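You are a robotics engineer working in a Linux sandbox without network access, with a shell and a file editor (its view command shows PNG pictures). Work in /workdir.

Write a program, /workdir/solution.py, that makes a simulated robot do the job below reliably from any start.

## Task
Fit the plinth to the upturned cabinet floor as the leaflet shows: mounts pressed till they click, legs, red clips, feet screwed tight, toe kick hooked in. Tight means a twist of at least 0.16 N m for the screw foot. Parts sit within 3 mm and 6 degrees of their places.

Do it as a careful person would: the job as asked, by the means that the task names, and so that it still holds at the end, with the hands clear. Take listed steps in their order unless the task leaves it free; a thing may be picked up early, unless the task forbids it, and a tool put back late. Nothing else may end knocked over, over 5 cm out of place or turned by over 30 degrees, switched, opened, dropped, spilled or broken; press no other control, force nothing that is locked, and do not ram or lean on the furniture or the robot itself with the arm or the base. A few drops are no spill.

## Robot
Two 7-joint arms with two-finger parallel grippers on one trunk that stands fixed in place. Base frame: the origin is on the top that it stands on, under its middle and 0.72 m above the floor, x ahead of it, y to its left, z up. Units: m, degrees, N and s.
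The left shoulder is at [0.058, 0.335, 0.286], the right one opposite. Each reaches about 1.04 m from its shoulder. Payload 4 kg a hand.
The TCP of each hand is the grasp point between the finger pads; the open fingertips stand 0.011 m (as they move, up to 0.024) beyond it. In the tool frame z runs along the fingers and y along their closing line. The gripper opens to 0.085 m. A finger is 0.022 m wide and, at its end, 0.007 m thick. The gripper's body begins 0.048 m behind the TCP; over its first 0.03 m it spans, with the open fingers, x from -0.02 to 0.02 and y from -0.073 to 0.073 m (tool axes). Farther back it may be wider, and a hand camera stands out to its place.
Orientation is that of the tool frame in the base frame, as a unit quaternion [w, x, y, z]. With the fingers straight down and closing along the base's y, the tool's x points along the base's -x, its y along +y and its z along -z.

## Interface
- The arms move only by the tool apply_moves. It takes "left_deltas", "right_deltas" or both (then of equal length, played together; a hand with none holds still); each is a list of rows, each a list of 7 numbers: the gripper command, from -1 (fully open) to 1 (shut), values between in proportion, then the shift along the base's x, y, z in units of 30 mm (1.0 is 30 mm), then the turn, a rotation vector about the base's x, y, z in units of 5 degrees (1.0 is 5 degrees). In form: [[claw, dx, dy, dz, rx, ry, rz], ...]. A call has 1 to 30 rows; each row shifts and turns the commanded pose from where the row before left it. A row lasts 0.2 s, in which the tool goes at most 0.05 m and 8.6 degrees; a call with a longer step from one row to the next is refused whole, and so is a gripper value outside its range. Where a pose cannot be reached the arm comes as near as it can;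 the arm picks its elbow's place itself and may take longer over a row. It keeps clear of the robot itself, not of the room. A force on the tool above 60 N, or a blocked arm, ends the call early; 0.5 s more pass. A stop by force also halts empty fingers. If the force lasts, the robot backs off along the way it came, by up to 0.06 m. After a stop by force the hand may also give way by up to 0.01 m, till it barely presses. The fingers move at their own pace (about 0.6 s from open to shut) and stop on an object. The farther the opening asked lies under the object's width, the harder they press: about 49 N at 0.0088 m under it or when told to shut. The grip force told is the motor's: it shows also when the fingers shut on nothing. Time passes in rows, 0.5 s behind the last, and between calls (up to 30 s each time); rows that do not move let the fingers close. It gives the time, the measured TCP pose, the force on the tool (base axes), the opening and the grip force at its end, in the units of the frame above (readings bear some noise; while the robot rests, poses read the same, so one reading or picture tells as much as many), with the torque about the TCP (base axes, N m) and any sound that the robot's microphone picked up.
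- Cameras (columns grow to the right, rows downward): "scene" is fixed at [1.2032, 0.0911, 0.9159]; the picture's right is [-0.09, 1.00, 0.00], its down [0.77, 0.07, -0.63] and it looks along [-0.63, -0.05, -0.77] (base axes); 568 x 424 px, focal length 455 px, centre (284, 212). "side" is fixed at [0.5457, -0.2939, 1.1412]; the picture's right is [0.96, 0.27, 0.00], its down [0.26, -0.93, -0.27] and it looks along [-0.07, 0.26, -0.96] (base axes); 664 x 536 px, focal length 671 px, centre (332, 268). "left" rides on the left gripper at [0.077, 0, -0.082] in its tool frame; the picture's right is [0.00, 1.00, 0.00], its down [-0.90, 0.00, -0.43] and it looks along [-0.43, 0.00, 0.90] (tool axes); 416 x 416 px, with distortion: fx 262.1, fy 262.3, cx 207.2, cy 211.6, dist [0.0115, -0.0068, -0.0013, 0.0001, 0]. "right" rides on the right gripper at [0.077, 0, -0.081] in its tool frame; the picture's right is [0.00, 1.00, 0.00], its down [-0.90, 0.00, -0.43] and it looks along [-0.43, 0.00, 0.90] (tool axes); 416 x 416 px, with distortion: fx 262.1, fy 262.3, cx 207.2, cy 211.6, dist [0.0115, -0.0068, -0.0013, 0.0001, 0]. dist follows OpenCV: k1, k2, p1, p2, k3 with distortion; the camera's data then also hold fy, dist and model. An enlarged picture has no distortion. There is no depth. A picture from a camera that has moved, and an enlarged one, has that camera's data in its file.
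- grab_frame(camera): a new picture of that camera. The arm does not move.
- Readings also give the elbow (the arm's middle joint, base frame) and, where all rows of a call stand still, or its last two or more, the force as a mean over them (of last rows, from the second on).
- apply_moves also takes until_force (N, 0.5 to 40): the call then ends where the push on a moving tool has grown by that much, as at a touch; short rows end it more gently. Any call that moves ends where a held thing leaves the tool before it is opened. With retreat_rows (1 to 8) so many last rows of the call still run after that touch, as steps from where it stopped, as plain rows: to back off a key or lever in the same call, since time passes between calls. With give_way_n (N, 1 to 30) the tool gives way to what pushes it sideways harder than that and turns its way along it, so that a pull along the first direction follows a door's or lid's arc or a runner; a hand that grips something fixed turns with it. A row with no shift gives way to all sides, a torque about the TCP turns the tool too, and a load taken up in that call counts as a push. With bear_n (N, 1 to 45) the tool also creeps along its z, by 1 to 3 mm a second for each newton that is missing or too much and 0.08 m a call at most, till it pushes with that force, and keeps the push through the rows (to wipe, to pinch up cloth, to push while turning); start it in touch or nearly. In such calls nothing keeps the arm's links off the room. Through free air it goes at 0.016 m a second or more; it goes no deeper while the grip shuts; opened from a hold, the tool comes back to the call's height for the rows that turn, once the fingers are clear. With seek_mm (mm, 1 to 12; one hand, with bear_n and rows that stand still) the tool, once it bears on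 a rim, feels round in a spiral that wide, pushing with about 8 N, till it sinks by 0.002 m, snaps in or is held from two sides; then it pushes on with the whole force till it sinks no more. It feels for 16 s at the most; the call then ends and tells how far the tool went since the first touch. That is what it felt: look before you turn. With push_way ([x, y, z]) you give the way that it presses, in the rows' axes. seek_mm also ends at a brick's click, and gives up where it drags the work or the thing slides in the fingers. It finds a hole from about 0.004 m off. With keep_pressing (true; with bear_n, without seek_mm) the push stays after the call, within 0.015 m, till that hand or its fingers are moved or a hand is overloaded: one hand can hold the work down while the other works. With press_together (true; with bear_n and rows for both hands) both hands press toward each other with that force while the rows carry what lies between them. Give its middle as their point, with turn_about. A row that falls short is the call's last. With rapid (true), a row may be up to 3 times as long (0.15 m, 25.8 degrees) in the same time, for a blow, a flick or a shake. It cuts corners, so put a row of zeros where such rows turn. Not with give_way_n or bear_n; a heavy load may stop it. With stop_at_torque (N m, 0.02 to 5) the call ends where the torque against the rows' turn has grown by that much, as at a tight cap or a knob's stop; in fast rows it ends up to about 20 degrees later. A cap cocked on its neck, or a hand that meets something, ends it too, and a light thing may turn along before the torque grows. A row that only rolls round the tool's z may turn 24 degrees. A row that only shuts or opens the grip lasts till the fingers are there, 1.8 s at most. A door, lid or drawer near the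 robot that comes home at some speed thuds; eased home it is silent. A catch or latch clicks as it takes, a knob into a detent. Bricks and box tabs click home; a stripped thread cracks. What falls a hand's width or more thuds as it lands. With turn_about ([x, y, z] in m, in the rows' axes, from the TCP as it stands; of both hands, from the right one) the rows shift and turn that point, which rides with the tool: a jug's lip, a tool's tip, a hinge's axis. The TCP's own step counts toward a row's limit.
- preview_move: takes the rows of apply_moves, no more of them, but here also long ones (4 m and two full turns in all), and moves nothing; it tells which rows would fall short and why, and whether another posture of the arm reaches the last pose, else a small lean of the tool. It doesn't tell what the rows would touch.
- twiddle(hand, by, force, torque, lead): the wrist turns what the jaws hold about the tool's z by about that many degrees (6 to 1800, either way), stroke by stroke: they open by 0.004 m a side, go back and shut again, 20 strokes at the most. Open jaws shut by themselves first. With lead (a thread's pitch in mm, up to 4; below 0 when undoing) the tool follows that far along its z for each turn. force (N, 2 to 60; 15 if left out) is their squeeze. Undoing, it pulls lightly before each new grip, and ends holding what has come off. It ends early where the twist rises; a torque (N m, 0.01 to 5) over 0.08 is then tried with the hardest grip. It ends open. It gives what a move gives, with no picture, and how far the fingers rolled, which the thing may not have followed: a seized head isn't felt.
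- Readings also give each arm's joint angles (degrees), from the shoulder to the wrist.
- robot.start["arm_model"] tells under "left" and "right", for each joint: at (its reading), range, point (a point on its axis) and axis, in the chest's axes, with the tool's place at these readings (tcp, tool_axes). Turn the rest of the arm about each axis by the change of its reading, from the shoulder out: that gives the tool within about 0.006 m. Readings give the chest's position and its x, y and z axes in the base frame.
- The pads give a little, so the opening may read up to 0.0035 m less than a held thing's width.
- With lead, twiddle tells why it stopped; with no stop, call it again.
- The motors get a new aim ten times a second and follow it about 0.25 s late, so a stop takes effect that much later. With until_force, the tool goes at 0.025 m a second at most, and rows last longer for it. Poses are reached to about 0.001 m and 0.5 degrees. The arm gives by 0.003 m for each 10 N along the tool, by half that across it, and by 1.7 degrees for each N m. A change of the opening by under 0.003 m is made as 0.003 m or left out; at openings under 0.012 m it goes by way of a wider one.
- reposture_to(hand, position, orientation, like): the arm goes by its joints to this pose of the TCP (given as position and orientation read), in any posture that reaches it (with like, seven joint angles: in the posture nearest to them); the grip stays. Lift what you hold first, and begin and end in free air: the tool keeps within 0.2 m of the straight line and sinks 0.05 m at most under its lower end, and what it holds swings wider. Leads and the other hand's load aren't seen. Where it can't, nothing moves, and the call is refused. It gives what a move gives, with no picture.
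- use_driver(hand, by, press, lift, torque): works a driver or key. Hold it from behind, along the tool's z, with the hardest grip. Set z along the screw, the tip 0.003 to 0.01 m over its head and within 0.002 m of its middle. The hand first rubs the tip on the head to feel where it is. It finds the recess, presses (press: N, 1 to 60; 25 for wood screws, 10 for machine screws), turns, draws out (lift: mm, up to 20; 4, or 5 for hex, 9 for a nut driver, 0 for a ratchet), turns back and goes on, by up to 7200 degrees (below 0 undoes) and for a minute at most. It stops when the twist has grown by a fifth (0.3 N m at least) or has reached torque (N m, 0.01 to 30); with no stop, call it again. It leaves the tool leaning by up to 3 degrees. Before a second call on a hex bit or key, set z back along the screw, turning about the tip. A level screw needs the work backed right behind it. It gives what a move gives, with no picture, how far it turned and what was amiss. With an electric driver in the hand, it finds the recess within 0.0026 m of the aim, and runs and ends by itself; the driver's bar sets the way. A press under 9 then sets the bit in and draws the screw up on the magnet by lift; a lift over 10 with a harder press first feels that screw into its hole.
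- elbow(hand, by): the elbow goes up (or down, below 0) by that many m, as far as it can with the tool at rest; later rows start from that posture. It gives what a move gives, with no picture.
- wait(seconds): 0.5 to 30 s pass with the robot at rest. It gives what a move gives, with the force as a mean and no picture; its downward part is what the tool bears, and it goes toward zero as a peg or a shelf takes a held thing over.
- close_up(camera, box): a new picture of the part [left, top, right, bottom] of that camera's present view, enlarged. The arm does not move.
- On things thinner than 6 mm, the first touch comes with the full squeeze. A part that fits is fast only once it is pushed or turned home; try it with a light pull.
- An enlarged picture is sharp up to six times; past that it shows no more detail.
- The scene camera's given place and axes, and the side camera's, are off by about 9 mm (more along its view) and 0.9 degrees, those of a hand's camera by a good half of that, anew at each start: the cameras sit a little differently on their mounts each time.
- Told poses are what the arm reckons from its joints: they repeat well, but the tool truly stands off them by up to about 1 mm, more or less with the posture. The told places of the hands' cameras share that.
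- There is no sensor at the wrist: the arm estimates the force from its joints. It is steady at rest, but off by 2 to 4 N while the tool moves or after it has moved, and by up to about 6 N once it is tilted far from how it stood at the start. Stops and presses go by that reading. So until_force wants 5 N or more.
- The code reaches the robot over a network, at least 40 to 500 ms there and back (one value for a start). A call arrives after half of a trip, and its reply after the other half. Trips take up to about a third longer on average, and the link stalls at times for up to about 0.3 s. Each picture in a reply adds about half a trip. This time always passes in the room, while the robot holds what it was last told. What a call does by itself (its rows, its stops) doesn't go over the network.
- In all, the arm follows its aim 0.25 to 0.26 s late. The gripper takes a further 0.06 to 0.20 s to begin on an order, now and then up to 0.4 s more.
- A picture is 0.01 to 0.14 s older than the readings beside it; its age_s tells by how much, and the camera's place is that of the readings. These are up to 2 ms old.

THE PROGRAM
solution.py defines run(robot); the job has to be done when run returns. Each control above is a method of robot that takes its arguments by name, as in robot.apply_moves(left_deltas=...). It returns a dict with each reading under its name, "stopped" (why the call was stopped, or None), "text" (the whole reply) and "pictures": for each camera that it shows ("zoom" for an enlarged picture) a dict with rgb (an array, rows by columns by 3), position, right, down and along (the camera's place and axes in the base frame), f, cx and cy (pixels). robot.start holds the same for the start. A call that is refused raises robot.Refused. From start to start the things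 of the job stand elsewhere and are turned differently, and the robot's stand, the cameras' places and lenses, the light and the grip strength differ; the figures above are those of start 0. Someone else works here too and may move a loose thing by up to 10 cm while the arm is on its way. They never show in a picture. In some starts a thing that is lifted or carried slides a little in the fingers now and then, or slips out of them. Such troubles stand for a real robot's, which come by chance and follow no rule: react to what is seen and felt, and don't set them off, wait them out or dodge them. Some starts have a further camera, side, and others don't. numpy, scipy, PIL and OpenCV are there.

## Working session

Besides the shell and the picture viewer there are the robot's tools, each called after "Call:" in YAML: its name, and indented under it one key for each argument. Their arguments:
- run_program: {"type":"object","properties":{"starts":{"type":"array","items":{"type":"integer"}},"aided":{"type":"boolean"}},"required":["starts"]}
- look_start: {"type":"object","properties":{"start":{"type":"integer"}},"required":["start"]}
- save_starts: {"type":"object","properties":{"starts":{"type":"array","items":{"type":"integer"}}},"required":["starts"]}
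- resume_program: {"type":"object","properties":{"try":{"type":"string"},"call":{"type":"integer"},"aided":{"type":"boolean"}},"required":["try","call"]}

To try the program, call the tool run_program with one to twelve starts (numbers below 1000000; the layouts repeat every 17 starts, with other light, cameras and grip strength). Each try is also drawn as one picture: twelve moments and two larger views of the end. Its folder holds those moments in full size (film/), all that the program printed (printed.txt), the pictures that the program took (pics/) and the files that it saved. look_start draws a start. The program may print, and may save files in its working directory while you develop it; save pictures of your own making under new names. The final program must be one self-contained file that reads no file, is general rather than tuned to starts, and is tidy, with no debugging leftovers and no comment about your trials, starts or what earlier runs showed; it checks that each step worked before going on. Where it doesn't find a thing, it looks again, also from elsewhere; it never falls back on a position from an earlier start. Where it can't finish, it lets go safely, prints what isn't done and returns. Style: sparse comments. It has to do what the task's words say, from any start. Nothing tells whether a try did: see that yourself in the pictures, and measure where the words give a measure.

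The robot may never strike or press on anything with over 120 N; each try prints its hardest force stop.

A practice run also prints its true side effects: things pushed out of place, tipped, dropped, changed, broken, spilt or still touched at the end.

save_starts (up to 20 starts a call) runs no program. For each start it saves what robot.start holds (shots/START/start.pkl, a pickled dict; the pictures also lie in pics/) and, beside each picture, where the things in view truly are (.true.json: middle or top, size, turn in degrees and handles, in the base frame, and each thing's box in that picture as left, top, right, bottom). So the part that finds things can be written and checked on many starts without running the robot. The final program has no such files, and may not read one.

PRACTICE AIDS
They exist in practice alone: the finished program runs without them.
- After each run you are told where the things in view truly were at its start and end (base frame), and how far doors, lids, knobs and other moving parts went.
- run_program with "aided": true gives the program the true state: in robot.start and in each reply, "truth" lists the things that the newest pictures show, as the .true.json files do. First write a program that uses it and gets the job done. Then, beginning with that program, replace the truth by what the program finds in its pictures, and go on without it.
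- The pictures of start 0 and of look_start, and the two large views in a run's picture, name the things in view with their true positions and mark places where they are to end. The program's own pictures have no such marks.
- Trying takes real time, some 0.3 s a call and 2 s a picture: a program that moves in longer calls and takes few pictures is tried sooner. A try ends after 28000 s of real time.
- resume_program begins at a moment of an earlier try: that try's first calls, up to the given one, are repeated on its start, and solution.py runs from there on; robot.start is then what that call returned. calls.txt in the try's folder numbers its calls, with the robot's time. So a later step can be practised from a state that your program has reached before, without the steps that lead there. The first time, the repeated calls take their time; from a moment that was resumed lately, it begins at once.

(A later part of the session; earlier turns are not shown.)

View /workdir/runs/016_start8/film.png

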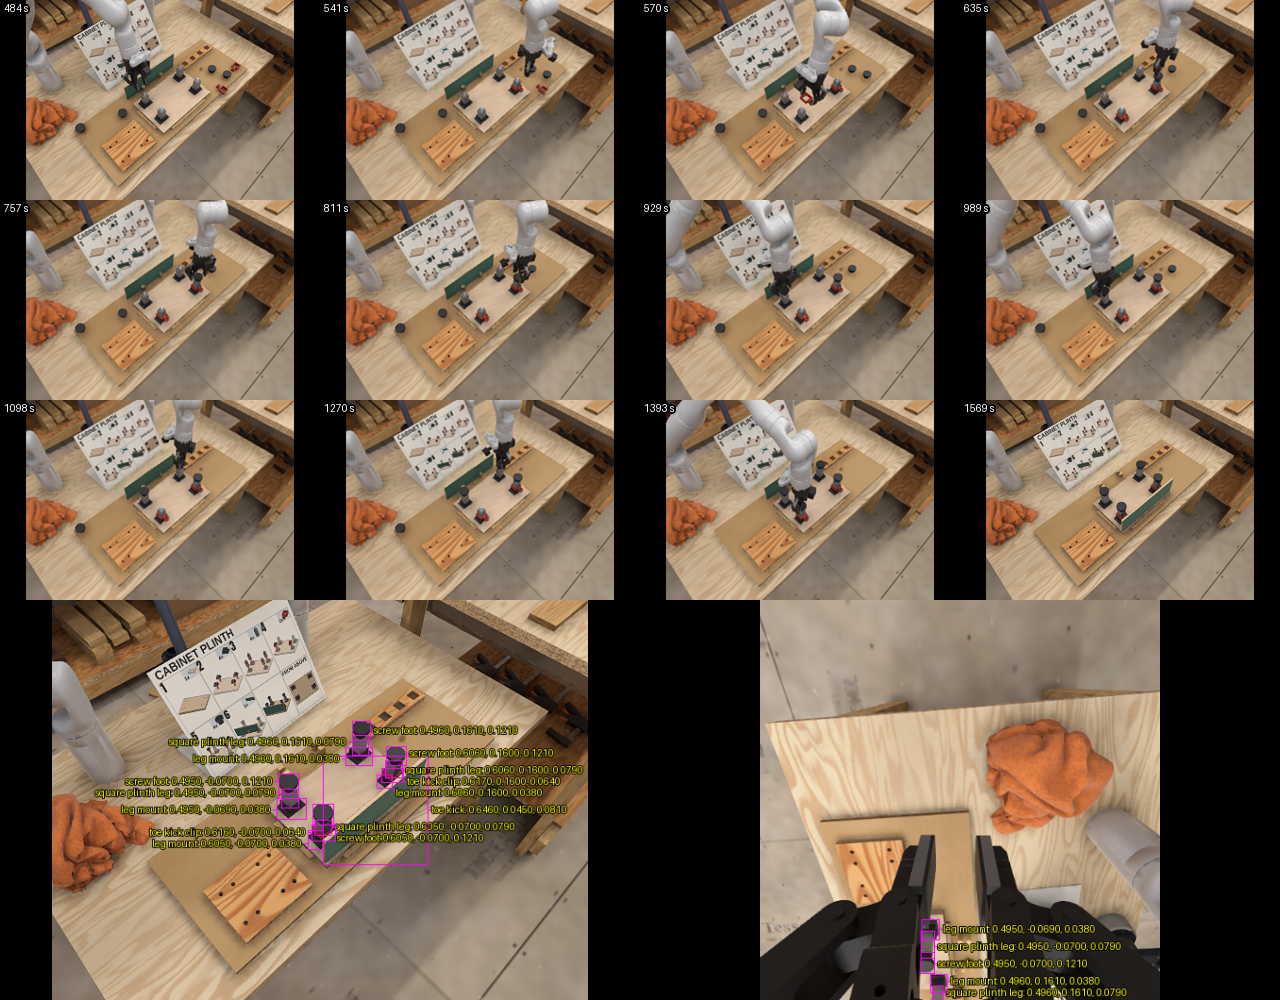

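```bash
cd /workdir && wc -l src/* tail.py && cat cat.sh && cat opt.txt && cat tail.py
```

```text
    76 src/a_base.py
    86 src/b_shape.py
   147 src/c_view.py
    73 src/d_chain.py
   123 src/e_models.py
    99 src/f_parts.py
   373 src/g_arm.py
    94 src/h_floor.py
   234 src/i_find.py
   175 src/j_plan.py
   123 src/k_scout.py
   275 src/l_job.py
   119 tail.py
  1997 total
#!/bin/bash
# usage: cat.sh [tail files]: builds solution.py from src/ plus the given files
python3 - "$@" <<'PY'
import glob,sys
parts=[open(f).read().strip('\n') for f in sorted(glob.glob('/workdir/src/*.py'))+sys.argv[1:]]
open('/workdir/solution.py','w').write('\n\n\n'.join(parts)+'\n')
PY
{'resume':'/workdir/runs/014_start8/c0370.pkl'}
import pickle,time,os,traceback,builtins
LOGF=open('log.txt','w'); CALLF=open('mycalls.txt','w')
np.set_printoptions(precision=1,suppress=True,linewidth=200)
T0=time.time(); STATE={'t':0,'truth':{},'n':0,'off':0}
def log(*a):
    for f in (LOGF,CALLF): builtins.print(f"[{STATE['t']:.0f}s #{STATE['rig'].calls if 'rig' in STATE else 0}]",*a,file=f,flush=True)
def print(*a): log('PRINT',*a); builtins.print(f"{STATE['t']:.0f}",*a)
KINDS={k.name:k for k in (MOUNT,LEG,CLIP,FOOT,KICK,LEAFLET)}
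KN={'leg mount':MOUNT,'square plinth leg':LEG,'toe kick clip':CLIP,'screw foot':FOOT,'toe kick':KICK,'plinth leaflet':LEAFLET}
CEN={CLIP:(0,-.0105,0),KICK:(0,.0087,0),LEAFLET:turn(X,30)@(0,.022,0)}
def versus(kind,T):
    c=place(T,CEN.get(kind,(0,0,0))); ts=[t for t in STATE['truth'].values() if KN.get(t['name']) is kind]
    if not ts: return ''
    t=min(ts,key=lambda t:np.linalg.norm(c-t['centre'])); n=360/len(kind.turns)
    return f"err {(c-t['centre'])*1e3} tilt {angle(T[:3,2],Z):.1f}/{t['tilt']} yaw {0 if kind.round else (heading(T[:3,0])-t['yaw']+n/2)%n-n/2:.1f}"
def injig(T): return (place(inv(STATE['rig'].jig),T[:3,3])*1e3).round(1) if STATE['rig'].jig is not None else T[:3,3]*1e3
_call=Rig.call
def call(self,name,**k):
    STATE['rig']=self
    try: r=_call(self,name,**k)
    except Trouble as e: log('REFUSED',name,e); raise
    STATE['t']=r.get('time_s',STATE['t'])
    if r.get('truth'): STATE['truth']=dict(enumerate(r['truth']))
    extra={a:v for a,v in r.items() if a.startswith('the ') or a=='heard'}
    side=k.get('hand') or ('left' if 'left_deltas' in k else 'right' if 'right_deltas' in k else None)
    txt=f"{name} {side or ''} "+str({a:v for a,v in k.items() if a in ('until_force','seek_mm','by','camera')})
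    if side:
        arm=self.arms[side=='right']; txt+=f" p {injig(arm.T)} F {arm.force} w {arm.width*1e3:.1f} q {arm.q.round()}"
    builtins.print(f"[{STATE['t']:.0f}s #{self.calls}]   ",txt,r.get('stopped') or '',extra or '',file=CALLF,flush=True)
    if name=='twiddle': log('twiddle',r['text'][-420:].replace('\n',' | ')) if OPT.get('tw') else 0
    if any('leant' in a or 'heard' in a and v!='snap' for a,v in extra.items()) or r.get('stopped') and not any(w in r['stopped'] for w in ('as much as was asked','torque asked')): log('NOTE',name,side,r.get('stopped'),extra)
    return r
Rig.call=call
def snap(view,items,tag,crop=None):
    im=np.ascontiguousarray(np.clip(255*(view.rgb/255)**0.6,0,255).astype(np.uint8))
    for (shape,T),col in zip(items,[(0,255,0),(255,0,255)]+[(255,255,0)]*30):
        for p in view.project(in_sight(shape,T,view)[0]): cv2.circle(im,(int(p[0]*16),int(p[1]*16)),12,col,-1,cv2.LINE_AA,4)
    cv2.imwrite(f"f{STATE['rig'].calls:04d}_{tag}.jpg",im[...,::-1],[cv2.IMWRITE_JPEG_QUALITY,88])
def keep(views,tag,**more):
    pickle.dump(dict(views=[dict(pic={**v.pic,'rgb':cv2.imencode('.png',v.pic['rgb'])[1]},cam=v.camera.name,told=v.camera.told,mount=v.camera.mount,board=getattr(v.camera,'board',None),tool=v.tool,hands=v.state[0],q=v.state[1]) for v in views],truth=list(STATE['truth'].values()),jig=STATE['rig'].jig,**more),open(f"p{STATE['rig'].calls:04d}_{tag}.pkl",'wb'))
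_view=Camera.view
def view(self,picture):
    v=_view(self,picture); v.pic={a:picture[a] for a in ('rgb','f','cx','cy')}; v.state=[(a.width,a.T) for a in self.rig.arms],[a.q for a in self.rig.arms]; return v
Camera.view=view
_follow=Search.follow
def follow(self,kind,T,stiffness):
    got=[]; judge=self.judge; self.judge=lambda k,P,v:(got.append((judge(k,P,v),P)),got[-1][0])[1]
    r=_follow(self,kind,T,stiffness); del self.judge; j,P=max(got,key=lambda g:g[0][0]); P=kind.nearest(P,T)
    who=traceback.extract_stack(limit=3)[1].name
    if who!='update' or r[0] is None:
        log(f"  {who} {kind.name} {'ok' if r[0] is not None else 'NONE'} col {j[1]:.2f} out {j[2]:.2f} w {j[3]:.1f} moved {(P[:3,3]-T[:3,3])*1e3} {rotvec(P[:3,:3]@T[:3,:3].T)}",versus(kind,P))
    if who!='update':
        STATE['n']+=1
        for i,v in enumerate(self.views): snap(v,[(kind.shape,P)],f"{STATE['n']}{who}{i}")
        keep(self.views,f"{STATE['n']}{who}",kind=kind.name,T=T,stiffness=stiffness,found=P,known=[(b.kind.name,b.T) for b in self.known if isinstance(b,Part)])
    return r
Search.follow=follow
_update=Scout.update
def update(self,views):
    before=list(self.rig.parts); t=time.process_time(); keep(views,'update',known=[(b.kind.name,b.T,b.seated) for b in before]); _update(self,views)
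    log(f"update cpu {time.process_time()-t:.0f} missing {self.missing()} gone",[p.kind.name for p in before if p not in self.rig.parts],'new',[(p.kind.name,injig(p.T).round().astype(int).tolist(),round(angle(p.T[:3,2],Z))) for p in self.rig.parts if p not in before])
Scout.update=update
def traced(cls,name,tell):
    f=getattr(cls,name)
    def g(self,*a,**k):
        log(name,tell(self,*a)); return f(self,*a,**k)
    setattr(cls,name,g)
traced(Job,'seize',lambda s,arm,part,tool,grasp,width:f"{arm.side} {part.kind.name} at {injig(part.T)} tilt {tilt(tool):.0f} grasp tilt {tilt(grasp):.0f} width {width*1e3:.0f}")
traced(Job,'insert',lambda s,arm,seat,goal:f"{arm.side} {seat.kind.name} at {injig(seat.T)} tilt {tilt(arm.T):.0f}")
for n in ('hand_over','set_down','tighten'): traced(Job,n,lambda s,arm,*a:arm.side)
traced(Job,'recover',lambda s:''); traced(Scout,'rescan',lambda s,m:injig(pose(m)))
_aim=Job.aim
def aim(self,arm,seat,goal,helped):
    r=_aim(self,arm,seat,goal,helped); log('  aim',(r[:3,3]-goal[:3,3])*1e3,rotvec(r[:3,:3]@goal[:3,:3].T)); return r
Job.aim=aim
def save(job):
    rig=job.rig; idx=lambda p:None if p is None else rig.parts.index(p)
    cams=rig.fixed+[a.camera for a in rig.arms]
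    pickle.dump(dict(start=STATE['start'],calls=rig.calls,jig=rig.jig,cams={c.name:(c.mount,c.board) for c in cams},
        fixtures=[(b.solids,b.T,b.shape is not None) for b in rig.fixtures],parts=[(p.kind.name,p.T,p.seated) for p in rig.parts],
        seats=[(idx(s.part),s.done) for s in job.seats],arms=[(a.claw,idx(a.load),a.grip,a.held) for a in rig.arms]),open(f'c{rig.calls:04d}.pkl','wb'))
for n in ('take','deliver'):
    def wrapped(self,*a,f=getattr(Job,n),n=n):
        if not all(x.load is None or x.load in self.rig.parts for x in self.rig.arms): return f(self,*a)
        STATE['rig'].call('wait',seconds=.5); save(self); log('==',n,f"real {time.time()-T0:.0f} cpu {time.process_time():.0f}")
        if OPT.get('until') and any(s.kind.name==OPT['until'] for s in a[-1]): raise Stuck('dev stop')
        return f(self,*a)
    setattr(Job,n,wrapped)
OPT=eval(open('/workdir/opt.txt').read()) if os.path.exists('/workdir/opt.txt') else {}
if os.path.exists('/workdir/data/grasps.pkl'):
    for n,g in pickle.load(open('/workdir/data/grasps.pkl','rb')).items(): KINDS[n].__dict__['grasps']=g
_init=Job.__init__; _work=Job.work
def init(self,robot):
    self.resumed=None
    if robot.start.get('time_s',0)>0:
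        t=robot.start['time_s']; C=self.resumed=pickle.load(open(OPT['resume'],'rb'))
        class Proxy:
            start=C['start']
            def __getattr__(s,n): return getattr(robot,n)
        _init(self,Proxy()); rig=self.rig; STATE['start']=C['start']; rig.jig=C['jig']; rig.calls=C['calls']
        rig.fixed=[c for c in rig.fixed if c.name in C['cams']]
        for c in rig.fixed+[a.camera for a in rig.arms]: c.mount,c.board=C['cams'][c.name]
        rig.fixtures=[Body(s,T,(LEAFLET.shape if len(s)==1 else outline(s)) if sh else None) for s,T,sh in C['fixtures']]
        for n,T,seated in C['parts']: rig.parts.append(Part(KINDS[n],T)); rig.parts[-1].seated=seated
        self.seats=layout(rig.jig)
        for s,(i,done) in zip(self.seats,C['seats']): s.part,s.done=None if i is None else rig.parts[i],done
        for a,(claw,i,grip,held) in zip(rig.arms,C['arms']): a.claw,a.load,a.grip,a.held=claw,None if i is None else rig.parts[i],grip,held; a.read(robot.start); a.aim=a.T
    else:
        STATE['start']={k:v for k,v in robot.start.items() if k!='truth'}; STATE['start']['pictures']={n:{**p,'rgb':np.broadcast_to(np.uint8(0),p['rgb'].shape[:2]+(0,))} for n,p in robot.start['pictures'].items()}
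        _init(self,robot)
    STATE['rig']=self.rig
def work(self):
    try:
        if OPT.get('exp'): exec(open(OPT['exp']).read(),globals(),{'job':self})
        else: self.assemble() if self.resumed else _work(self)
    except (Trouble,Stuck): raise
    except Exception: log(traceback.format_exc()); raise
    finally: log('END',f"real {time.time()-T0:.0f} cpu {time.process_time():.0f} done",sum(s.done for s in self.seats))
Job.__init__,Job.work=init,work
```

```bash
cd /workdir && cat src/a_base.py src/b_shape.py src/c_view.py
```

```text
"""Fits the plinth to the cabinet floor: mounts, legs, clips, feet and toe kick."""
import functools
import heapq
import itertools

import cv2
import numpy as np
from scipy.optimize import least_squares
from scipy.spatial.transform import Rotation

MM = 0.001
X, Y, Z = np.eye(3)


class Trouble(Exception):
    """A step did not work; the caller may try it another way."""


class Stuck(Exception):
    """The job cannot be finished."""


# ---------------------------------------------------------------- geometry

def unit(v):
    return v / np.maximum(np.linalg.norm(v, axis=-1, keepdims=True), 1e-12)


def turn(axis, degrees):
    return Rotation.from_rotvec(np.multiply.outer(degrees, axis), degrees=True).as_matrix()


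def rotvec(R):
    return Rotation.from_matrix(R).as_rotvec(degrees=True)


def angle(a, b):
    return np.degrees(np.arccos(np.clip(np.sum(unit(a) * unit(b), -1), -1, 1)))


def align(a, b):
    """The least turn that takes direction a to direction b."""
    axis = np.cross(a, b)
    if np.linalg.norm(axis) < 1e-9:
        axis = np.cross(a, X if abs(a[0]) < 0.9 else Y)
    return turn(unit(axis), angle(a, b))


def pose(p=(0, 0, 0), R=np.eye(3)):
    p, R = np.asarray(p, float), np.asarray(R, float)
    T = np.zeros(np.broadcast_shapes(p.shape[:-1], R.shape[:-2]) + (4, 4))
    T[..., :3, :3], T[..., :3, 3], T[..., 3, 3] = R, p, 1
    return T


def inv(T):
    return np.linalg.inv(T)


def place(T, points):
    return np.asarray(points) @ np.swapaxes(T[..., :3, :3], -1, -2) + (
        T[..., None, :3, 3] if T.ndim > 2 else T[:3, 3])


def shifted(T, by):
    return pose(T[..., :3, 3] + by, T[..., :3, :3])


def heading(v):
    return np.degrees(np.arctan2(v[..., 1], v[..., 0]))


def wrap(degrees):
    return (degrees + 180) % 360 - 180


# ---------------------------------------------------------------- shapes (mm)

def rect(hx, hy, z, x=0.0, y=0.0):
    return [(x + a * hx, y + b * hy, z) for a, b in ((1, 1), (-1, 1), (-1, -1), (1, -1))]


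def circle(r, z, x=0.0, y=0.0, n=12):
    return [(x + r * np.cos(a), y + r * np.sin(a), z) for a in np.arange(n) * 2 * np.pi / n]


def block(x0, x1, y0, y1, z0, z1):
    return [rect((x1 - x0) / 2, (y1 - y0) / 2, z, (x0 + x1) / 2, (y0 + y1) / 2) for z in (z0, z1)]


class Shape:
    """Solids lofted through rings, as faces and as points along their edges."""

    def __init__(self, lofts, spacing=2.5, seam=None):
        quads, edges = [], []
        for rings in lofts:
            rings = np.array(rings, float) * MM
            n = rings.shape[1]
            if not np.allclose(rings[0], rings[-1]):
                ends = np.repeat(rings[[0, -1]].mean(1, keepdims=True), n, 1)
                rings = np.concatenate([ends[:1], rings, ends[1:]])
            a, b = rings[:-1], rings[1:]
            q = np.stack([a, np.roll(a, -1, 1), np.roll(b, -1, 1), b], 2)
            normal = self.facing(q)
            quads += list(q.reshape(-1, 4, 3))
            for k, j in itertools.product(range(len(q)), range(n)):
                edges.append((q[k, j, 0], q[k, j, 1], normal[k - 1, j], normal[k, j], False))
                edges.append((q[k, j, 0], q[k, j, 3], normal[k, j - 1], normal[k, j], n > 4))
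        self.quads, self.spacing = np.array(quads), spacing * MM
        self.normals = self.facing(self.quads)
        self.corners = np.unique(self.quads.reshape(-1, 3).round(6), axis=0)
        self.radius = np.linalg.norm(self.corners, axis=1).max()
        rows = []
        for a, b, n1, n2, smooth in edges:
            length = np.linalg.norm(b - a)
            if length > 0.9 * MM and angle(n1, n2) > 2:
                count = max(1, round(length / MM / spacing))
                rows += [(*(a + (b - a) * (i + 0.5) / count), *((b - a) / length), *n1, *n2, smooth)
                         for i in range(count)]
        rows = np.array(rows)
        if seam:
            rows = rows[~seam(*(rows[:, :3] / MM).T)]
        self.points, self.along, self.n1, self.n2 = np.split(rows[:, :12], 4, 1)
        self.smooth = rows[:, 12] > 0

    def skin(self):
        """Points spread over the faces, each with its share of the face as a vector."""
        points, areas = [], []
        for a, b, c, d in self.quads:
            spans = max(np.linalg.norm(b - a), np.linalg.norm(c - d)), np.linalg.norm(d - a)
            s, t = (v.reshape(-1, 1) for v in np.meshgrid(*[
                (np.arange(n) + 0.5) / n for n in np.ceil(np.array(spans) / self.spacing + 1e-6)]))
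            points.append((1 - t) * (a + s * (b - a)) + t * (d + s * (c - d)))
            areas.append(np.cross((1 - t) * (b - a) + t * (c - d), (1 - s) * (d - a) + s * (c - b)) / len(s))
        return np.concatenate(points), np.concatenate(areas)

    @staticmethod
    def facing(q):
        return unit(np.cross(q[..., 2, :] - q[..., 0, :], q[..., 3, :] - q[..., 1, :]))

    def covers(self, eye, points, behind=0.3 * MM):
        """Which points this shape hides from the eye (all in its own frame)."""
        q = self.quads - eye
        reach = np.einsum("fi,fi->f", q[:, 0], self.normals)
        front = reach < 0
        q, rays = q[front], (points - eye).T
        inside = (np.cross(q, np.roll(q, -1, 1)) @ rays <= 1e-13).all(1)
        return (inside & (self.normals[front] @ rays < reach[front, None] - behind)).any(0)

    def visible(self, eye):
        """Indices of the edge points seen from the eye, and the way out for those on the outline."""
        rays = eye - self.points
        f1, f2 = (np.einsum("ni,ni->n", rays, n) > 0 for n in (self.n1, self.n2))
        seen = np.flatnonzero((f1 != f2) | (f1 & f2 & ~self.smooth))
        seen = seen[~self.covers(eye, self.points[seen])]
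        out = unit(np.cross(self.along[seen], rays[seen]))
        out *= np.sign(np.einsum("ni,ni->n", out, self.n1[seen] + self.n2[seen]))[:, None]
        outline = (f1 != f2)[seen] & ~self.covers(eye, self.points[seen] + 0.8 * MM * out, -1.0)
        return seen, out * outline[:, None]


# ---------------------------------------------------------------- pictures

def hidden_from(eye, points, blockers):
    hidden = np.zeros(len(points), bool)
    rays = unit(points - eye)
    for shape, T in blockers:
        way = T[:3, 3] - eye
        if len(rays) and (rays @ way).max() ** 2 > way @ way - shape.radius ** 2:
            hidden |= shape.covers(-way @ T[:3, :3], (points - T[:3, 3]) @ T[:3, :3], -0.002)
    return hidden


class View:
    """One picture with the camera's pose (x right, y down, z along)."""

    def __init__(self, picture, camera, tool):
        self.rgb = cv2.GaussianBlur(picture["rgb"], (0, 0), 0.7)
        self.f = float(picture["f"])
        self.centre = np.array([picture["cx"], picture["cy"]]) - 0.5
        self.size = np.array(self.rgb.shape[1::-1])
        self.camera, self.tool = camera, tool
        self.T = tool @ camera.mount
        self.hands, self.links = [], np.zeros((0, 4))

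    @property
    def eye(self):
        return self.T[:3, 3]

    def project(self, points):
        q = (points - self.eye) @ self.T[:3, :3]
        return self.f * q[..., :2] / np.maximum(q[..., 2:], 1e-3) + self.centre

    def depth(self, points):
        return (points - self.eye) @ self.T[:3, 2]

    def rays(self, pixels):
        q = (np.asarray(pixels) - self.centre) / self.f
        return np.concatenate([q, np.ones_like(q[..., :1])], -1) @ self.T[:3, :3].T

    def on_plane(self, pixels, z):
        rays = self.rays(pixels)
        return self.eye + rays * (z - self.eye[2]) / np.minimum(rays[..., 2:], -1e-3)

    def sample(self, pixels, image=None):
        grid = pixels.reshape(len(pixels), -1, 2).astype(np.float32)
        image = self.rgb if image is None else image
        found = cv2.remap(image, grid, None, cv2.INTER_LINEAR, borderMode=cv2.BORDER_REPLICATE)
        return found.reshape(pixels.shape[:-1] + image.shape[2:]).astype(np.float32)

    def frames(self, points):
        uv = self.project(points)
        return ((uv > 3) & (uv < self.size - 4)).all(-1) & (self.depth(points) > 0.02)

    def shows(self, points, blockers=()):
        return self.frames(points) & ~hidden_from(self.eye, points, [*self.hands, *blockers])

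    def paint(self, image, shape, T, value):
        """Fills the shape's outline."""
        quads = place(T, shape.quads.reshape(-1, 3)).reshape(-1, 4, 3)
        for quad in quads[self.depth(quads).min(1) > 0.004]:
            corners = np.clip(self.project(quad), -3e4, 3e4)
            cv2.fillConvexPoly(image, (corners * 16).astype(np.int32), value, shift=4)

    def colours(self):
        """For each colour, how surely (0 to 255) each pixel has it, going by the jig's board."""
        r, g, b = np.moveaxis(np.log(self.rgb + np.float32(4)) - self.camera.board, -1, 0)
        light, warm, purple = (r + g + b) / 3, r - b, r - 2 * g + b

        def ramp(value, width):
            return np.clip(0.5 + value / width, 0, 1)

        def curve(value, xs, ys):
            return np.interp(value, xs, ys).astype(np.float32)

        plain = (ramp(0.18 - abs(purple - 0.16) + 0.4 * np.maximum(-0.9 - light, 0), 0.1)
                 * ramp(curve(light, (-1.8, -1.05, 0.3), (0.3, -0.14, -0.39)) - warm, 0.1))
        dark = curve(warm, (-0.56, -0.45, -0.3, 0), (-0.35, -0.8, -1, -1.2)) - light
        maps = {"black": plain * ramp(dark + 0.08, 0.2), "grey": plain * ramp(0.12 - dark, 0.2),
                "white": plain * ramp(light + 0.2, 0.2), "red": ramp(purple - 0.35, 0.15) * ramp(warm, 0.2),
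                "green": ramp(-0.03 - purple, 0.08) * ramp(-0.2 - warm, 0.1),
                "orange": ramp(warm - 0.45, 0.1) * ramp(0.42 - purple, 0.1)}
        return {name: (255 * share).astype(np.uint8) for name, share in maps.items()}

    def edges(self, points, along, reach):
        """Looks across each edge for the likeliest step in colour: how far aside, and how surely."""
        uv = self.project(points)
        tangent = unit(self.project(points + 1e-4 * along) - uv)
        normal = tangent[:, ::-1] * (1, -1)
        span = max(reach * self.f / np.median(self.depth(points)), 1.5)
        step = max(1.0, span / 12)
        offsets = np.arange(-np.ceil(span / step) - 2, np.ceil(span / step) + 3) * step
        grid = (uv[:, None, None] + offsets[:, None, None] * normal[:, None, None]
                + np.array([-3, -1.5, 0, 1.5, 3])[:, None] * tangent[:, None, None])
        strip = self.sample(grid).mean(2)
        jump = np.linalg.norm(strip[:, 2:] - strip[:, :-2], axis=2)
        level = np.linalg.norm(strip[:, 2:] + strip[:, :-2], axis=2) / 2
        contrast = (jump / (level + 25))[:, 1:-1]
        left, mid, right = jump[:, :-2], jump[:, 1:-1], jump[:, 2:]
        where = offsets[2:-2] + step * np.clip(0.5 * (left - right) / np.minimum(
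            left - 2 * mid + right, -1e-6), -0.5, 0.5)
        merit = (np.tanh(contrast / 0.15) * np.exp(-0.7 * (where / span) ** 2)
                 * ((mid >= left) & (mid > right)))
        best = np.arange(len(uv)), merit.argmax(1)
        hit = uv + where[best][:, None] * normal
        planes = unit(np.cross(self.rays(hit), self.rays(hit + tangent)))
        misfit = np.einsum("ni,ni->n", planes, points - self.eye)
        return planes, misfit, np.tanh(contrast[best] / 0.1) ** 2 * (merit[best] > 0)


def in_sight(shape, T, view, blockers=()):
    """The visible edge points, their directions, and the way out for those on the outline."""
    seen, out = shape.visible(place(inv(T), view.eye))
    points = place(T, shape.points[seen])
    ok = view.shows(points, blockers)
    return points[ok], shape.along[seen[ok]] @ T[:3, :3].T, out[ok] @ T[:3, :3].T


def sharp_edges(view, points, along, out, reach):
    planes, misfit, weight = view.edges(points, along, reach)
    return planes, misfit, weight * np.where(out.any(1), 1, 0.5) / (1 + (2.5 * misfit / reach) ** 2)


def fit(shape, T, views, blockers=(), reaches=(2.5, 1.5, 1.5, 1, 0.7), stiffness=None, finder=sharp_edges):
    """Pulls the shape's edges onto those of the pictures; stiffness (6 x 6) holds it near T."""
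    moved = np.zeros(6)
    for reach in np.array(reaches) * MM:
        H = np.diag([1e-2] * 3 + [1e-5] * 3)
        g = np.zeros(6)
        for view in views:
            points, along, out = in_sight(shape, T, view, blockers)
            if len(points) > 3:
                planes, misfit, weight = finder(view, points, along, out, reach)
                J = np.hstack([planes, np.cross(points - T[:3, 3], planes)])
                H, g = H + J.T @ (J * weight[:, None]), g + J.T @ (weight * misfit)
        if stiffness is not None:
            H, g = H + stiffness, g + stiffness @ moved
        step = -np.linalg.solve(H, g)
        moved += step
        T = pose(T[:3, 3] + step[:3], Rotation.from_rotvec(step[3:]).as_matrix() @ T[:3, :3])
    return T


def firm(shifts, turns, R=np.eye(3)):
    """The stiffness for a pose that is known to so many mm and degrees along and about R's axes."""
    axes = np.kron(np.eye(2), R)
    return axes @ np.diag((1.5 * MM / np.r_[np.multiply(shifts, MM), np.radians(turns)]) ** 2) @ axes.T
```

```bash
cd /workdir && cat src/d_chain.py src/e_models.py src/f_parts.py
```

```text
# ---------------------------------------------------------------- kinematics

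UPPER, FORE, HAND = 0.4208, 0.3143, 0.3095
LIMITS = np.array([175, 126, 175, 145, 175, 117, 175])
DOWN = np.diag([-1.0, 1, -1])


def about(axis, degrees):
    """Turns about y (1) or z (2), for arrays of angles."""
    c, s = np.cos(np.radians(degrees)), np.sin(np.radians(degrees))
    i, j = (axis + 1) % 3, (axis + 2) % 3
    R = np.zeros(np.shape(degrees) + (3, 3))
    R[..., axis, axis], R[..., i, i], R[..., j, j], R[..., j, i], R[..., i, j] = 1, c, c, s, -s
    return R


def seen_in(R, v):
    return np.einsum("...ji,...j->...i", R, v)


class Chain:
    """A seven-joint arm whose joints turn about z, y, z, y, z, y, z when it points straight up."""

    def __init__(self, shoulder):
        self.shoulder = np.asarray(shoulder, float)
        self.out = np.sign(shoulder[1])
        self.signs = np.array([-1, 1, 1, 1, 1, 1, 1] if self.out > 0 else [1, 1, -1, 1, -1, 1, -1])

    def forward(self, q):
        """Elbow, wrist and tool pose."""
        q = np.moveaxis(np.asarray(q, float), -1, 0)
        R = about(2, q[0]) @ about(1, q[1])
        elbow = self.shoulder + R @ (0, 0.0118 * self.out, UPPER)
        R = R @ about(2, q[2]) @ about(1, q[3])
        wrist = elbow + R @ (0, -0.013 * self.out, FORE)
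        R = R @ about(2, q[4]) @ about(1, q[5]) @ about(2, q[6] + 180)
        return elbow, wrist, pose(wrist + HAND * R[..., 2], R)

    def backward(self, T, swivel, lean=1, flip=1):
        """Joint angles for tool poses and elbow swivels; NaN where out of reach."""
        goal = T[..., :3, 3] - HAND * T[..., :3, 2] - self.shoulder
        swivel = np.radians(swivel)[..., None]
        error = 0.0
        for _ in range(3):
            v = goal - error
            d = np.linalg.norm(v, axis=-1, keepdims=True)
            u, up = v / d, unit(Z - v * v[..., 2:] / d ** 2)
            along = (UPPER ** 2 - FORE ** 2 + d ** 2) / (2 * d)
            aside = np.sqrt(np.where(abs(along) < UPPER, UPPER ** 2 - along ** 2, np.nan))
            e = along * u + aside * (np.cos(swivel) * up + np.sin(swivel) * np.cross(up, u))
            q0, q1 = heading(e * np.asarray(lean)[..., None]), lean * angle(e, Z)
            R = about(2, q0) @ about(1, q1)
            fore = seen_in(R, v - e)
            q2, q3 = heading(fore), angle(fore, Z)
            R4 = R @ about(2, q2) @ about(1, q3)
            error = self.out * (0.0118 * R[..., 1] - 0.013 * R4[..., 1])
        W = np.swapaxes(R4, -1, -2) @ T[..., :3, :3]
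        side = np.asarray(flip)[..., None]
        return np.stack([q0, q1, q2, q3, heading(W[..., 2] * side), flip * angle(W[..., 2], Z),
                         heading(W[..., 2, :2] * (1, -1) * side)], -1)

    def postures(self, T):
        """Many postures for each tool pose, and the strain of each (inf if impossible)."""
        swivel, lean, flip = np.array(list(itertools.product(range(-75, 76, 15), (1, -1), (1, -1)))).T
        q = self.backward(T[..., None, :, :], swivel, lean, flip)
        return q, self.strain(q) + (swivel / 45) ** 2 + 0.3 * (lean < 0) + 0.5 * (flip < 0)

    @staticmethod
    def strain(q):
        room = LIMITS - abs(q)
        room[..., 3] = np.minimum(room[..., 3], q[..., 3] - 10)
        cost = (np.maximum(1 - room / 25, 0) ** 2).sum(-1) * 3 + np.maximum(1 - abs(q[..., 5]) / 25, 0)
        return np.where(room.min(-1) > 3, cost, np.inf)
# ---------------------------------------------------------------- solids (given in mm)

def slab(x0, x1, y0, y1, z0, z1):
    return np.array([x0 + x1, y0 + y1, z0 + z1, abs(x1 - x0), abs(y1 - y0), abs(z1 - z0), 0, 0]) / 2 * MM


def rod(r, z0, z1, x=0, y=0):
    return np.array([x, y, (z0 + z1) / 2, 0, 0, (z1 - z0) / 2, r, 0]) * MM


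def extent(solids):
    return solids[:, 3:6] + solids[:, 6:7] * (1, 1, 0) + solids[:, 7:]


def distance(solids, points):
    """Signed distance to solids: rows of middle, half size, radius in plan and radius all round."""
    x, y, z = (abs(points[..., k] - solids[:, k].reshape((-1,) + (1,) * (points.ndim - 1))).T - solids[:, k + 3]
               for k in range(3))

    def corner(a, b):
        return np.sqrt(np.maximum(a, 0) ** 2 + np.maximum(b, 0) ** 2) + np.minimum(np.maximum(a, b), 0)

    return (corner(corner(x, y) - solids[:, 6], z) - solids[:, 7]).T.min(0)


def balls(solids, largest=0.02):
    """Spheres that fill the solids and stand out of them a little."""
    found = []
    for middle, half in zip(solids[:, :3], extent(solids)):
        r = np.clip(half.min(), 0.00325, largest)
        spans = [np.linspace(-h + 0.6 * r, h - 0.6 * r, int(np.ceil((h - 0.6 * r) / r * 1.25)) + 1)
                 if h > 1.05 * r else [0.0] for h in half]
        found += [(*(middle + p), r) for p in itertools.product(*spans)]
    return np.array(found)


def carried(T, spheres):
    centres = place(T, spheres[:, :3])
    return np.concatenate([centres, np.broadcast_to(spheres[:, 3:], centres.shape[:-1] + (1,))], -1)


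def outline(solids):
    """The shape of the solids, for what they hide."""
    rings = [[circle(r, z + s * hz, x, y) if r else rect(hx, hy, z + s * hz, x, y) for s in (-1, 1)]
             for x, y, z, hx, hy, hz, r, _ in solids / MM]
    return Shape(rings, spacing=100)


class Body:
    def __init__(self, solids, T=np.eye(4), shape=None):
        self.solids, self.T, self.shape = np.array(solids), T, shape
        self.low = (self.solids[:, :3] - extent(self.solids)).min(0)
        self.high = (self.solids[:, :3] + extent(self.solids)).max(0)


def clearance(bodies, spheres, most=0.03):
    """The least gap between each set of spheres and the bodies or the bench top."""
    flat = np.ascontiguousarray(spheres.reshape(-1, 4).T)
    centres, radii = flat[:3], flat[3]
    gaps = np.minimum(centres[2] - radii, most)
    low, high = (centres - radii).min(1), (centres + radii).max(1)
    for body in bodies:
        middle = place(body.T, (body.low + body.high) / 2)
        reach = abs(body.T[:3, :3]) @ (body.high - body.low) / 2 + most
        if (middle + reach > low).all() and (middle - reach < high).all():
            near = np.flatnonzero(abs(centres[2] - middle[2]) - radii < reach[2])
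            for k in (0, 1):
                near = near[abs(centres[k, near] - middle[k]) - radii[near] < reach[k]]
            local = (centres[:, near].T - body.T[:3, 3]) @ body.T[:3, :3]
            gaps[near] = np.minimum(gaps[near], distance(body.solids, local) - radii[near])
    return gaps.reshape(spheres.shape[:-1]).min(-1)


# ---------------------------------------------------------------- the gripper

FULL_OPEN = 0.085


def fingertip(width):
    """How far the fingertips stand beyond the TCP."""
    return np.sqrt(0.05715 ** 2 - (width / 2 - 0.005) ** 2) - 0.0325


class Hand:
    """The gripper at an opening of so many whole millimetres."""

    def __init__(self, opening):
        h, t = opening / 2, fingertip(opening * MM) / MM
        fingers = [slab(-x, x, s * y0, s * y1, z0, z1) for s in (1, -1) for x, y0, y1, z0, z1 in (
            (11, h, h + 6.5, t - 42.5, t), (8, h + 6.5, h + 13, t - 42, t - 8),
            (18, h + 4, h + 30, t - 64, t - 44), (14, 36, max(61, h + 28), -100, t - 60))]
        self.front = np.array(fingers + [slab(-20, 20, -42, 42, -90, -51)])
        self.solids = np.vstack([self.front, slab(-36, 36, -36, 36, -150, -92), slab(-54, -31, -14, 14, -120, -78),
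                                 slab(40, 96, -15, 15, -122, -80), slab(0, 76, -45, 45, -195, -150)])
        self.balls = balls(self.solids)
        self.balls[:, 3] += 0.004 * (self.balls[:, 2] < -0.07)

    def shape(self):
        return outline(self.front)


@functools.cache
def hand_at(opening):
    return Hand(opening)


def hand(width):
    return hand_at(int(np.clip(round(width / MM), 0, 85)))


# ---------------------------------------------------------------- the jig, from the middle of the floor

FLOOR_TOP = 0.032
CORNERS = np.array([(x, y, 0) for y in (-45, 65) for x in (-115, 115)]) * MM
HOLES = np.array([corner + (x, 0, FLOOR_TOP) for corner in CORNERS for x in (-0.016, 0.016)])
JIG = np.array([slab(-160, 160, -105, 105, 14, 32), slab(-440, 440, -140, 190, 0, 14),
                slab(-390, -210, -112.5, 37.5, 14, 28), slab(185, 415, 85, 135, 14, 29),
                slab(-110, 110, -117, 117, 14, 26), slab(-172, 172, -63, 63, 14, 26)]
               + [slab(x - 9, x + 9, y - 6, y + 6, 14, 42) for x in (-60, 60) for y in (144, 168)])
JIG_SHAPE = outline(JIG)
BENCH = np.array([(-640, -185), (640, 620)]) * MM
NEXT_TABLE = np.array([slab(653, 1400, -450, 470, 0, 182), slab(695, 1400, -450, 470, 182, 290)])
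# ---------------------------------------------------------------- the parts, each upright about its own middle

class Kind:
    """What a kind of part looks like, what room it takes and where it can be gripped."""

    def __init__(self, name, colour, folds, shape, solids, sites, twins=(), rests=None, bare=None):
        self.name, self.colour, self.shape, self.sites, self.twins = name, colour, shape, sites, twins
        self.solids = np.array(solids)
        self.balls = balls(self.solids, max(0.008, shape.radius / 12))
        self.turns = pose(R=turn(Z, np.arange(folds) * 360 / folds))
        self.round = folds > 4
        self.grain = max(0.003, shape.radius / 16)
        self.signs = np.where(bare(*shape.skin[0].T / MM), -1, 1) if bare else np.ones(len(shape.skin[0]))
        if rests is None:
            k = np.arange(200)
            ups = turn(Z, 137.508 * k) @ turn(Y, np.degrees(np.arccos(1 - k / 99.5)))
            self.attitudes = (ups[:, None] @ turn(Z, np.arange(0, 360 / folds, 15))).reshape(-1, 3, 3)
        else:
            self.attitudes = (turn(Z, np.arange(0, 360, 4))[:, None] @ turn(X, rests)).reshape(-1, 3, 3)

    def grasps(self):
        """Tool poses in the part's frame, the widths they hold and the cost of a small contact."""
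        found = []
        for middle, axis, width in self.sites:
            width, tip = width * MM, fingertip(width * MM)
            pads = np.array(list(itertools.product(
                (-width / 2, width / 2), np.arange(-10, 11, 2) * MM, tip - np.arange(3, 36, 2) * MM)))[:, [1, 0, 2]]
            for pitch, depth in itertools.product(range(0, 360, 15), range(-6, 25, 3)):
                R = turn(axis, pitch) @ np.column_stack([np.cross(Z, axis), axis, -Z])
                T = pose(np.multiply(middle, MM) + R[:, 2] * (depth * MM - tip), R)
                area = 4 * (distance(self.solids, place(T, pads)) < 0.8 * MM).reshape(2, -1).sum(1).min()
                skin = place(inv(T), self.shape.skin[0])
                if area > 30 and distance(hand(width + 0.004).front, skin).min() > 1.6 * MM and all(
                        distance(hand(width + 0.012).front, skin + back * Z).min() > 0.002 for back in (0, 0.012, 0.03)):
                    found.append((T, width, 200 / area))
        return tuple(np.array(column) for column in zip(*found))

    def nearest(self, T, like):
        """The same pose, given by the one of its equal turns that is most like another."""
        if self.round:
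            return pose(T[:3, 3], align(like[:3, 2], T[:3, 2]) @ like[:3, :3])
        return max(T @ self.turns, key=lambda option: np.sum(option[:3, :3] * like[:3, :3]))

    def apart(self, a, b):
        """Distance and angle between two poses."""
        a = self.nearest(a, b)
        return np.linalg.norm(a[:3, 3] - b[:3, 3]), np.linalg.norm(rotvec(a[:3, :3] @ b[:3, :3].T))


def tube(outer, inner, mouth, y=0):
    return [rect(h, h, z, y=y) for h, z in (
        (outer, -8), (outer, 8), (mouth, 8), (inner, 8 - mouth + inner), (inner, -8), (outer, -8))]


def walls(outer, inner, z0, z1):
    return ([slab(s * inner, s * outer, -outer, outer, z0, z1) for s in (1, -1)]
            + [slab(-outer, outer, s * inner, s * outer, z0, z1) for s in (1, -1)])


NUDGES = [pose((x * MM, y * MM, 0), turn(Z, a)) for x, y, a in (
    (5, 0, 0), (-5, 0, 0), (0, 4, 1.5), (0, 4, -1.5), (0, -4, 1.5), (0, -4, -1.5), (0, 8, 0), (0, -8, 0))]
PINS = np.array([(x, 18.25, -22.3) for x in (-115, 115)]) * MM
MOUNT = Kind("mount", "black", 2, Shape(
    [block(-27.83, 27.83, -21.8, 21.8, -5.3, -1.4),
     [rect(h, h, z) for h, z in ((18, -1.4), (18, 18), (14.85, 18), (13.35, 16.5), (13.35, -1))]]
    + [[circle(1.6, -18, x), circle(3.8, -12, x), circle(3.8, -5.3, x)] for x in (-16, 16)]),
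    [slab(-28, 28, -22, 22, -6, -1), *walls(18, 13.35, -1, 18), rod(3.5, -18, -6, -16), rod(3.5, -18, -6, 16)],
    [((0, 0, 12.5), X, 36), ((0, 0, 12.5), Y, 36), ((0, 0, -3.5), X, 56), ((0, 0, -3.5), Y, 44)])
LEG = Kind("leg", "grey", 4, Shape(
    [[rect(h, h, z) for h, z in ((11.55, -41.5), (13, -38.5), (13, 25.5), (11.55, 28.5))],
     [circle(r, z, n=16) for r, z in ((5.5, 28.5), (5.5, 38.8), (5.1, 41.5))]]),
    [slab(-13, 13, -13, 13, -41.5, 28.5), rod(5.5, 28.5, 41.5)],
    [((0, 0, z), Y, 26) for z in (-22, -6, 8, 18)], [[pose((0, 0, z), turn(X, 180)) for z in (0, -0.013)]])
CLIP = Kind("clip", "red", 1, Shape(
    [tube(18, 13.35, 14.85), tube(8, 3.55, 5.6, -31), block(-6, 6, -23, -18, -8, 8)], 2,
    lambda x, y, z: (abs(x) < 5.9) & (abs(y + 20.5) < 2.6)),
    [*walls(18, 13.35, -8, 8), slab(-8, 8, -39, -23, -8, 8), slab(-6, 6, -23, -18, -8, 8)],
    [site for s in (1, -1) for site in (((0, 0, 0), s * X, 36), ((0, -10.5, 0), s * Y, 57))], [[pose(R=turn(Y, 180))]])
FOOT = Kind("foot", "black", 24, Shape(
    [[circle(r, z, n=24) for r, z in ((6.3, 0), (6.3, -14), (13.1, -14), (13.1, 4), (21.3, 4), (21.3, 14))]]),
    [rod(13.1, -14, 4), rod(21.3, 4, 14)], [((0, 0, 9), Y, 42.6), ((0, 0, -9), Y, 26.2)])
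KICK = Kind("toe kick", "green", 1, Shape(
    [block(-160, 160, -4.25, 4.25, -49, 49)] + [solid for x, y, z in PINS / MM for solid in (
        block(x - 9, x + 9, 4.25, 6.25, -7, 18.5), block(x - 6, x + 6, 6.25, 21.75, -8, -5),
        [circle(r, h, x, y, 8) for r, h in ((1.8, z), (3, z + 3), (3, -8))])], 5),
    [slab(-160, 160, -4.25, 4.25, -49, 49)] + [slab(x - 6, x + 6, 4, 22, -22, -5) for x in PINS[:, 0] / MM],
    [((0, 0, z), s * Y, 8.5) for z in (37, -37) for s in (1, -1)],
    [NUDGES, NUDGES[:6], [pose(R=turn(axis, 180)) for axis in (X, Y, Z)]],
    (0, 90, 180, 270), lambda x, y, z: abs(abs(y) - 4.25) > 0.01)
LEAFLET = Kind("leaflet", "white", 1, Shape([block(-210, 210, 0, 2, -148.5, 148.5)], 10),
               [slab(-212, 212, -2, 50, -150, 150)], [], [NUDGES], (-30,))


class Part(Body):
    def __init__(self, kind, T):
        super().__init__(kind.solids, T, kind.shape)
        self.kind = kind
        self.seated = False
```

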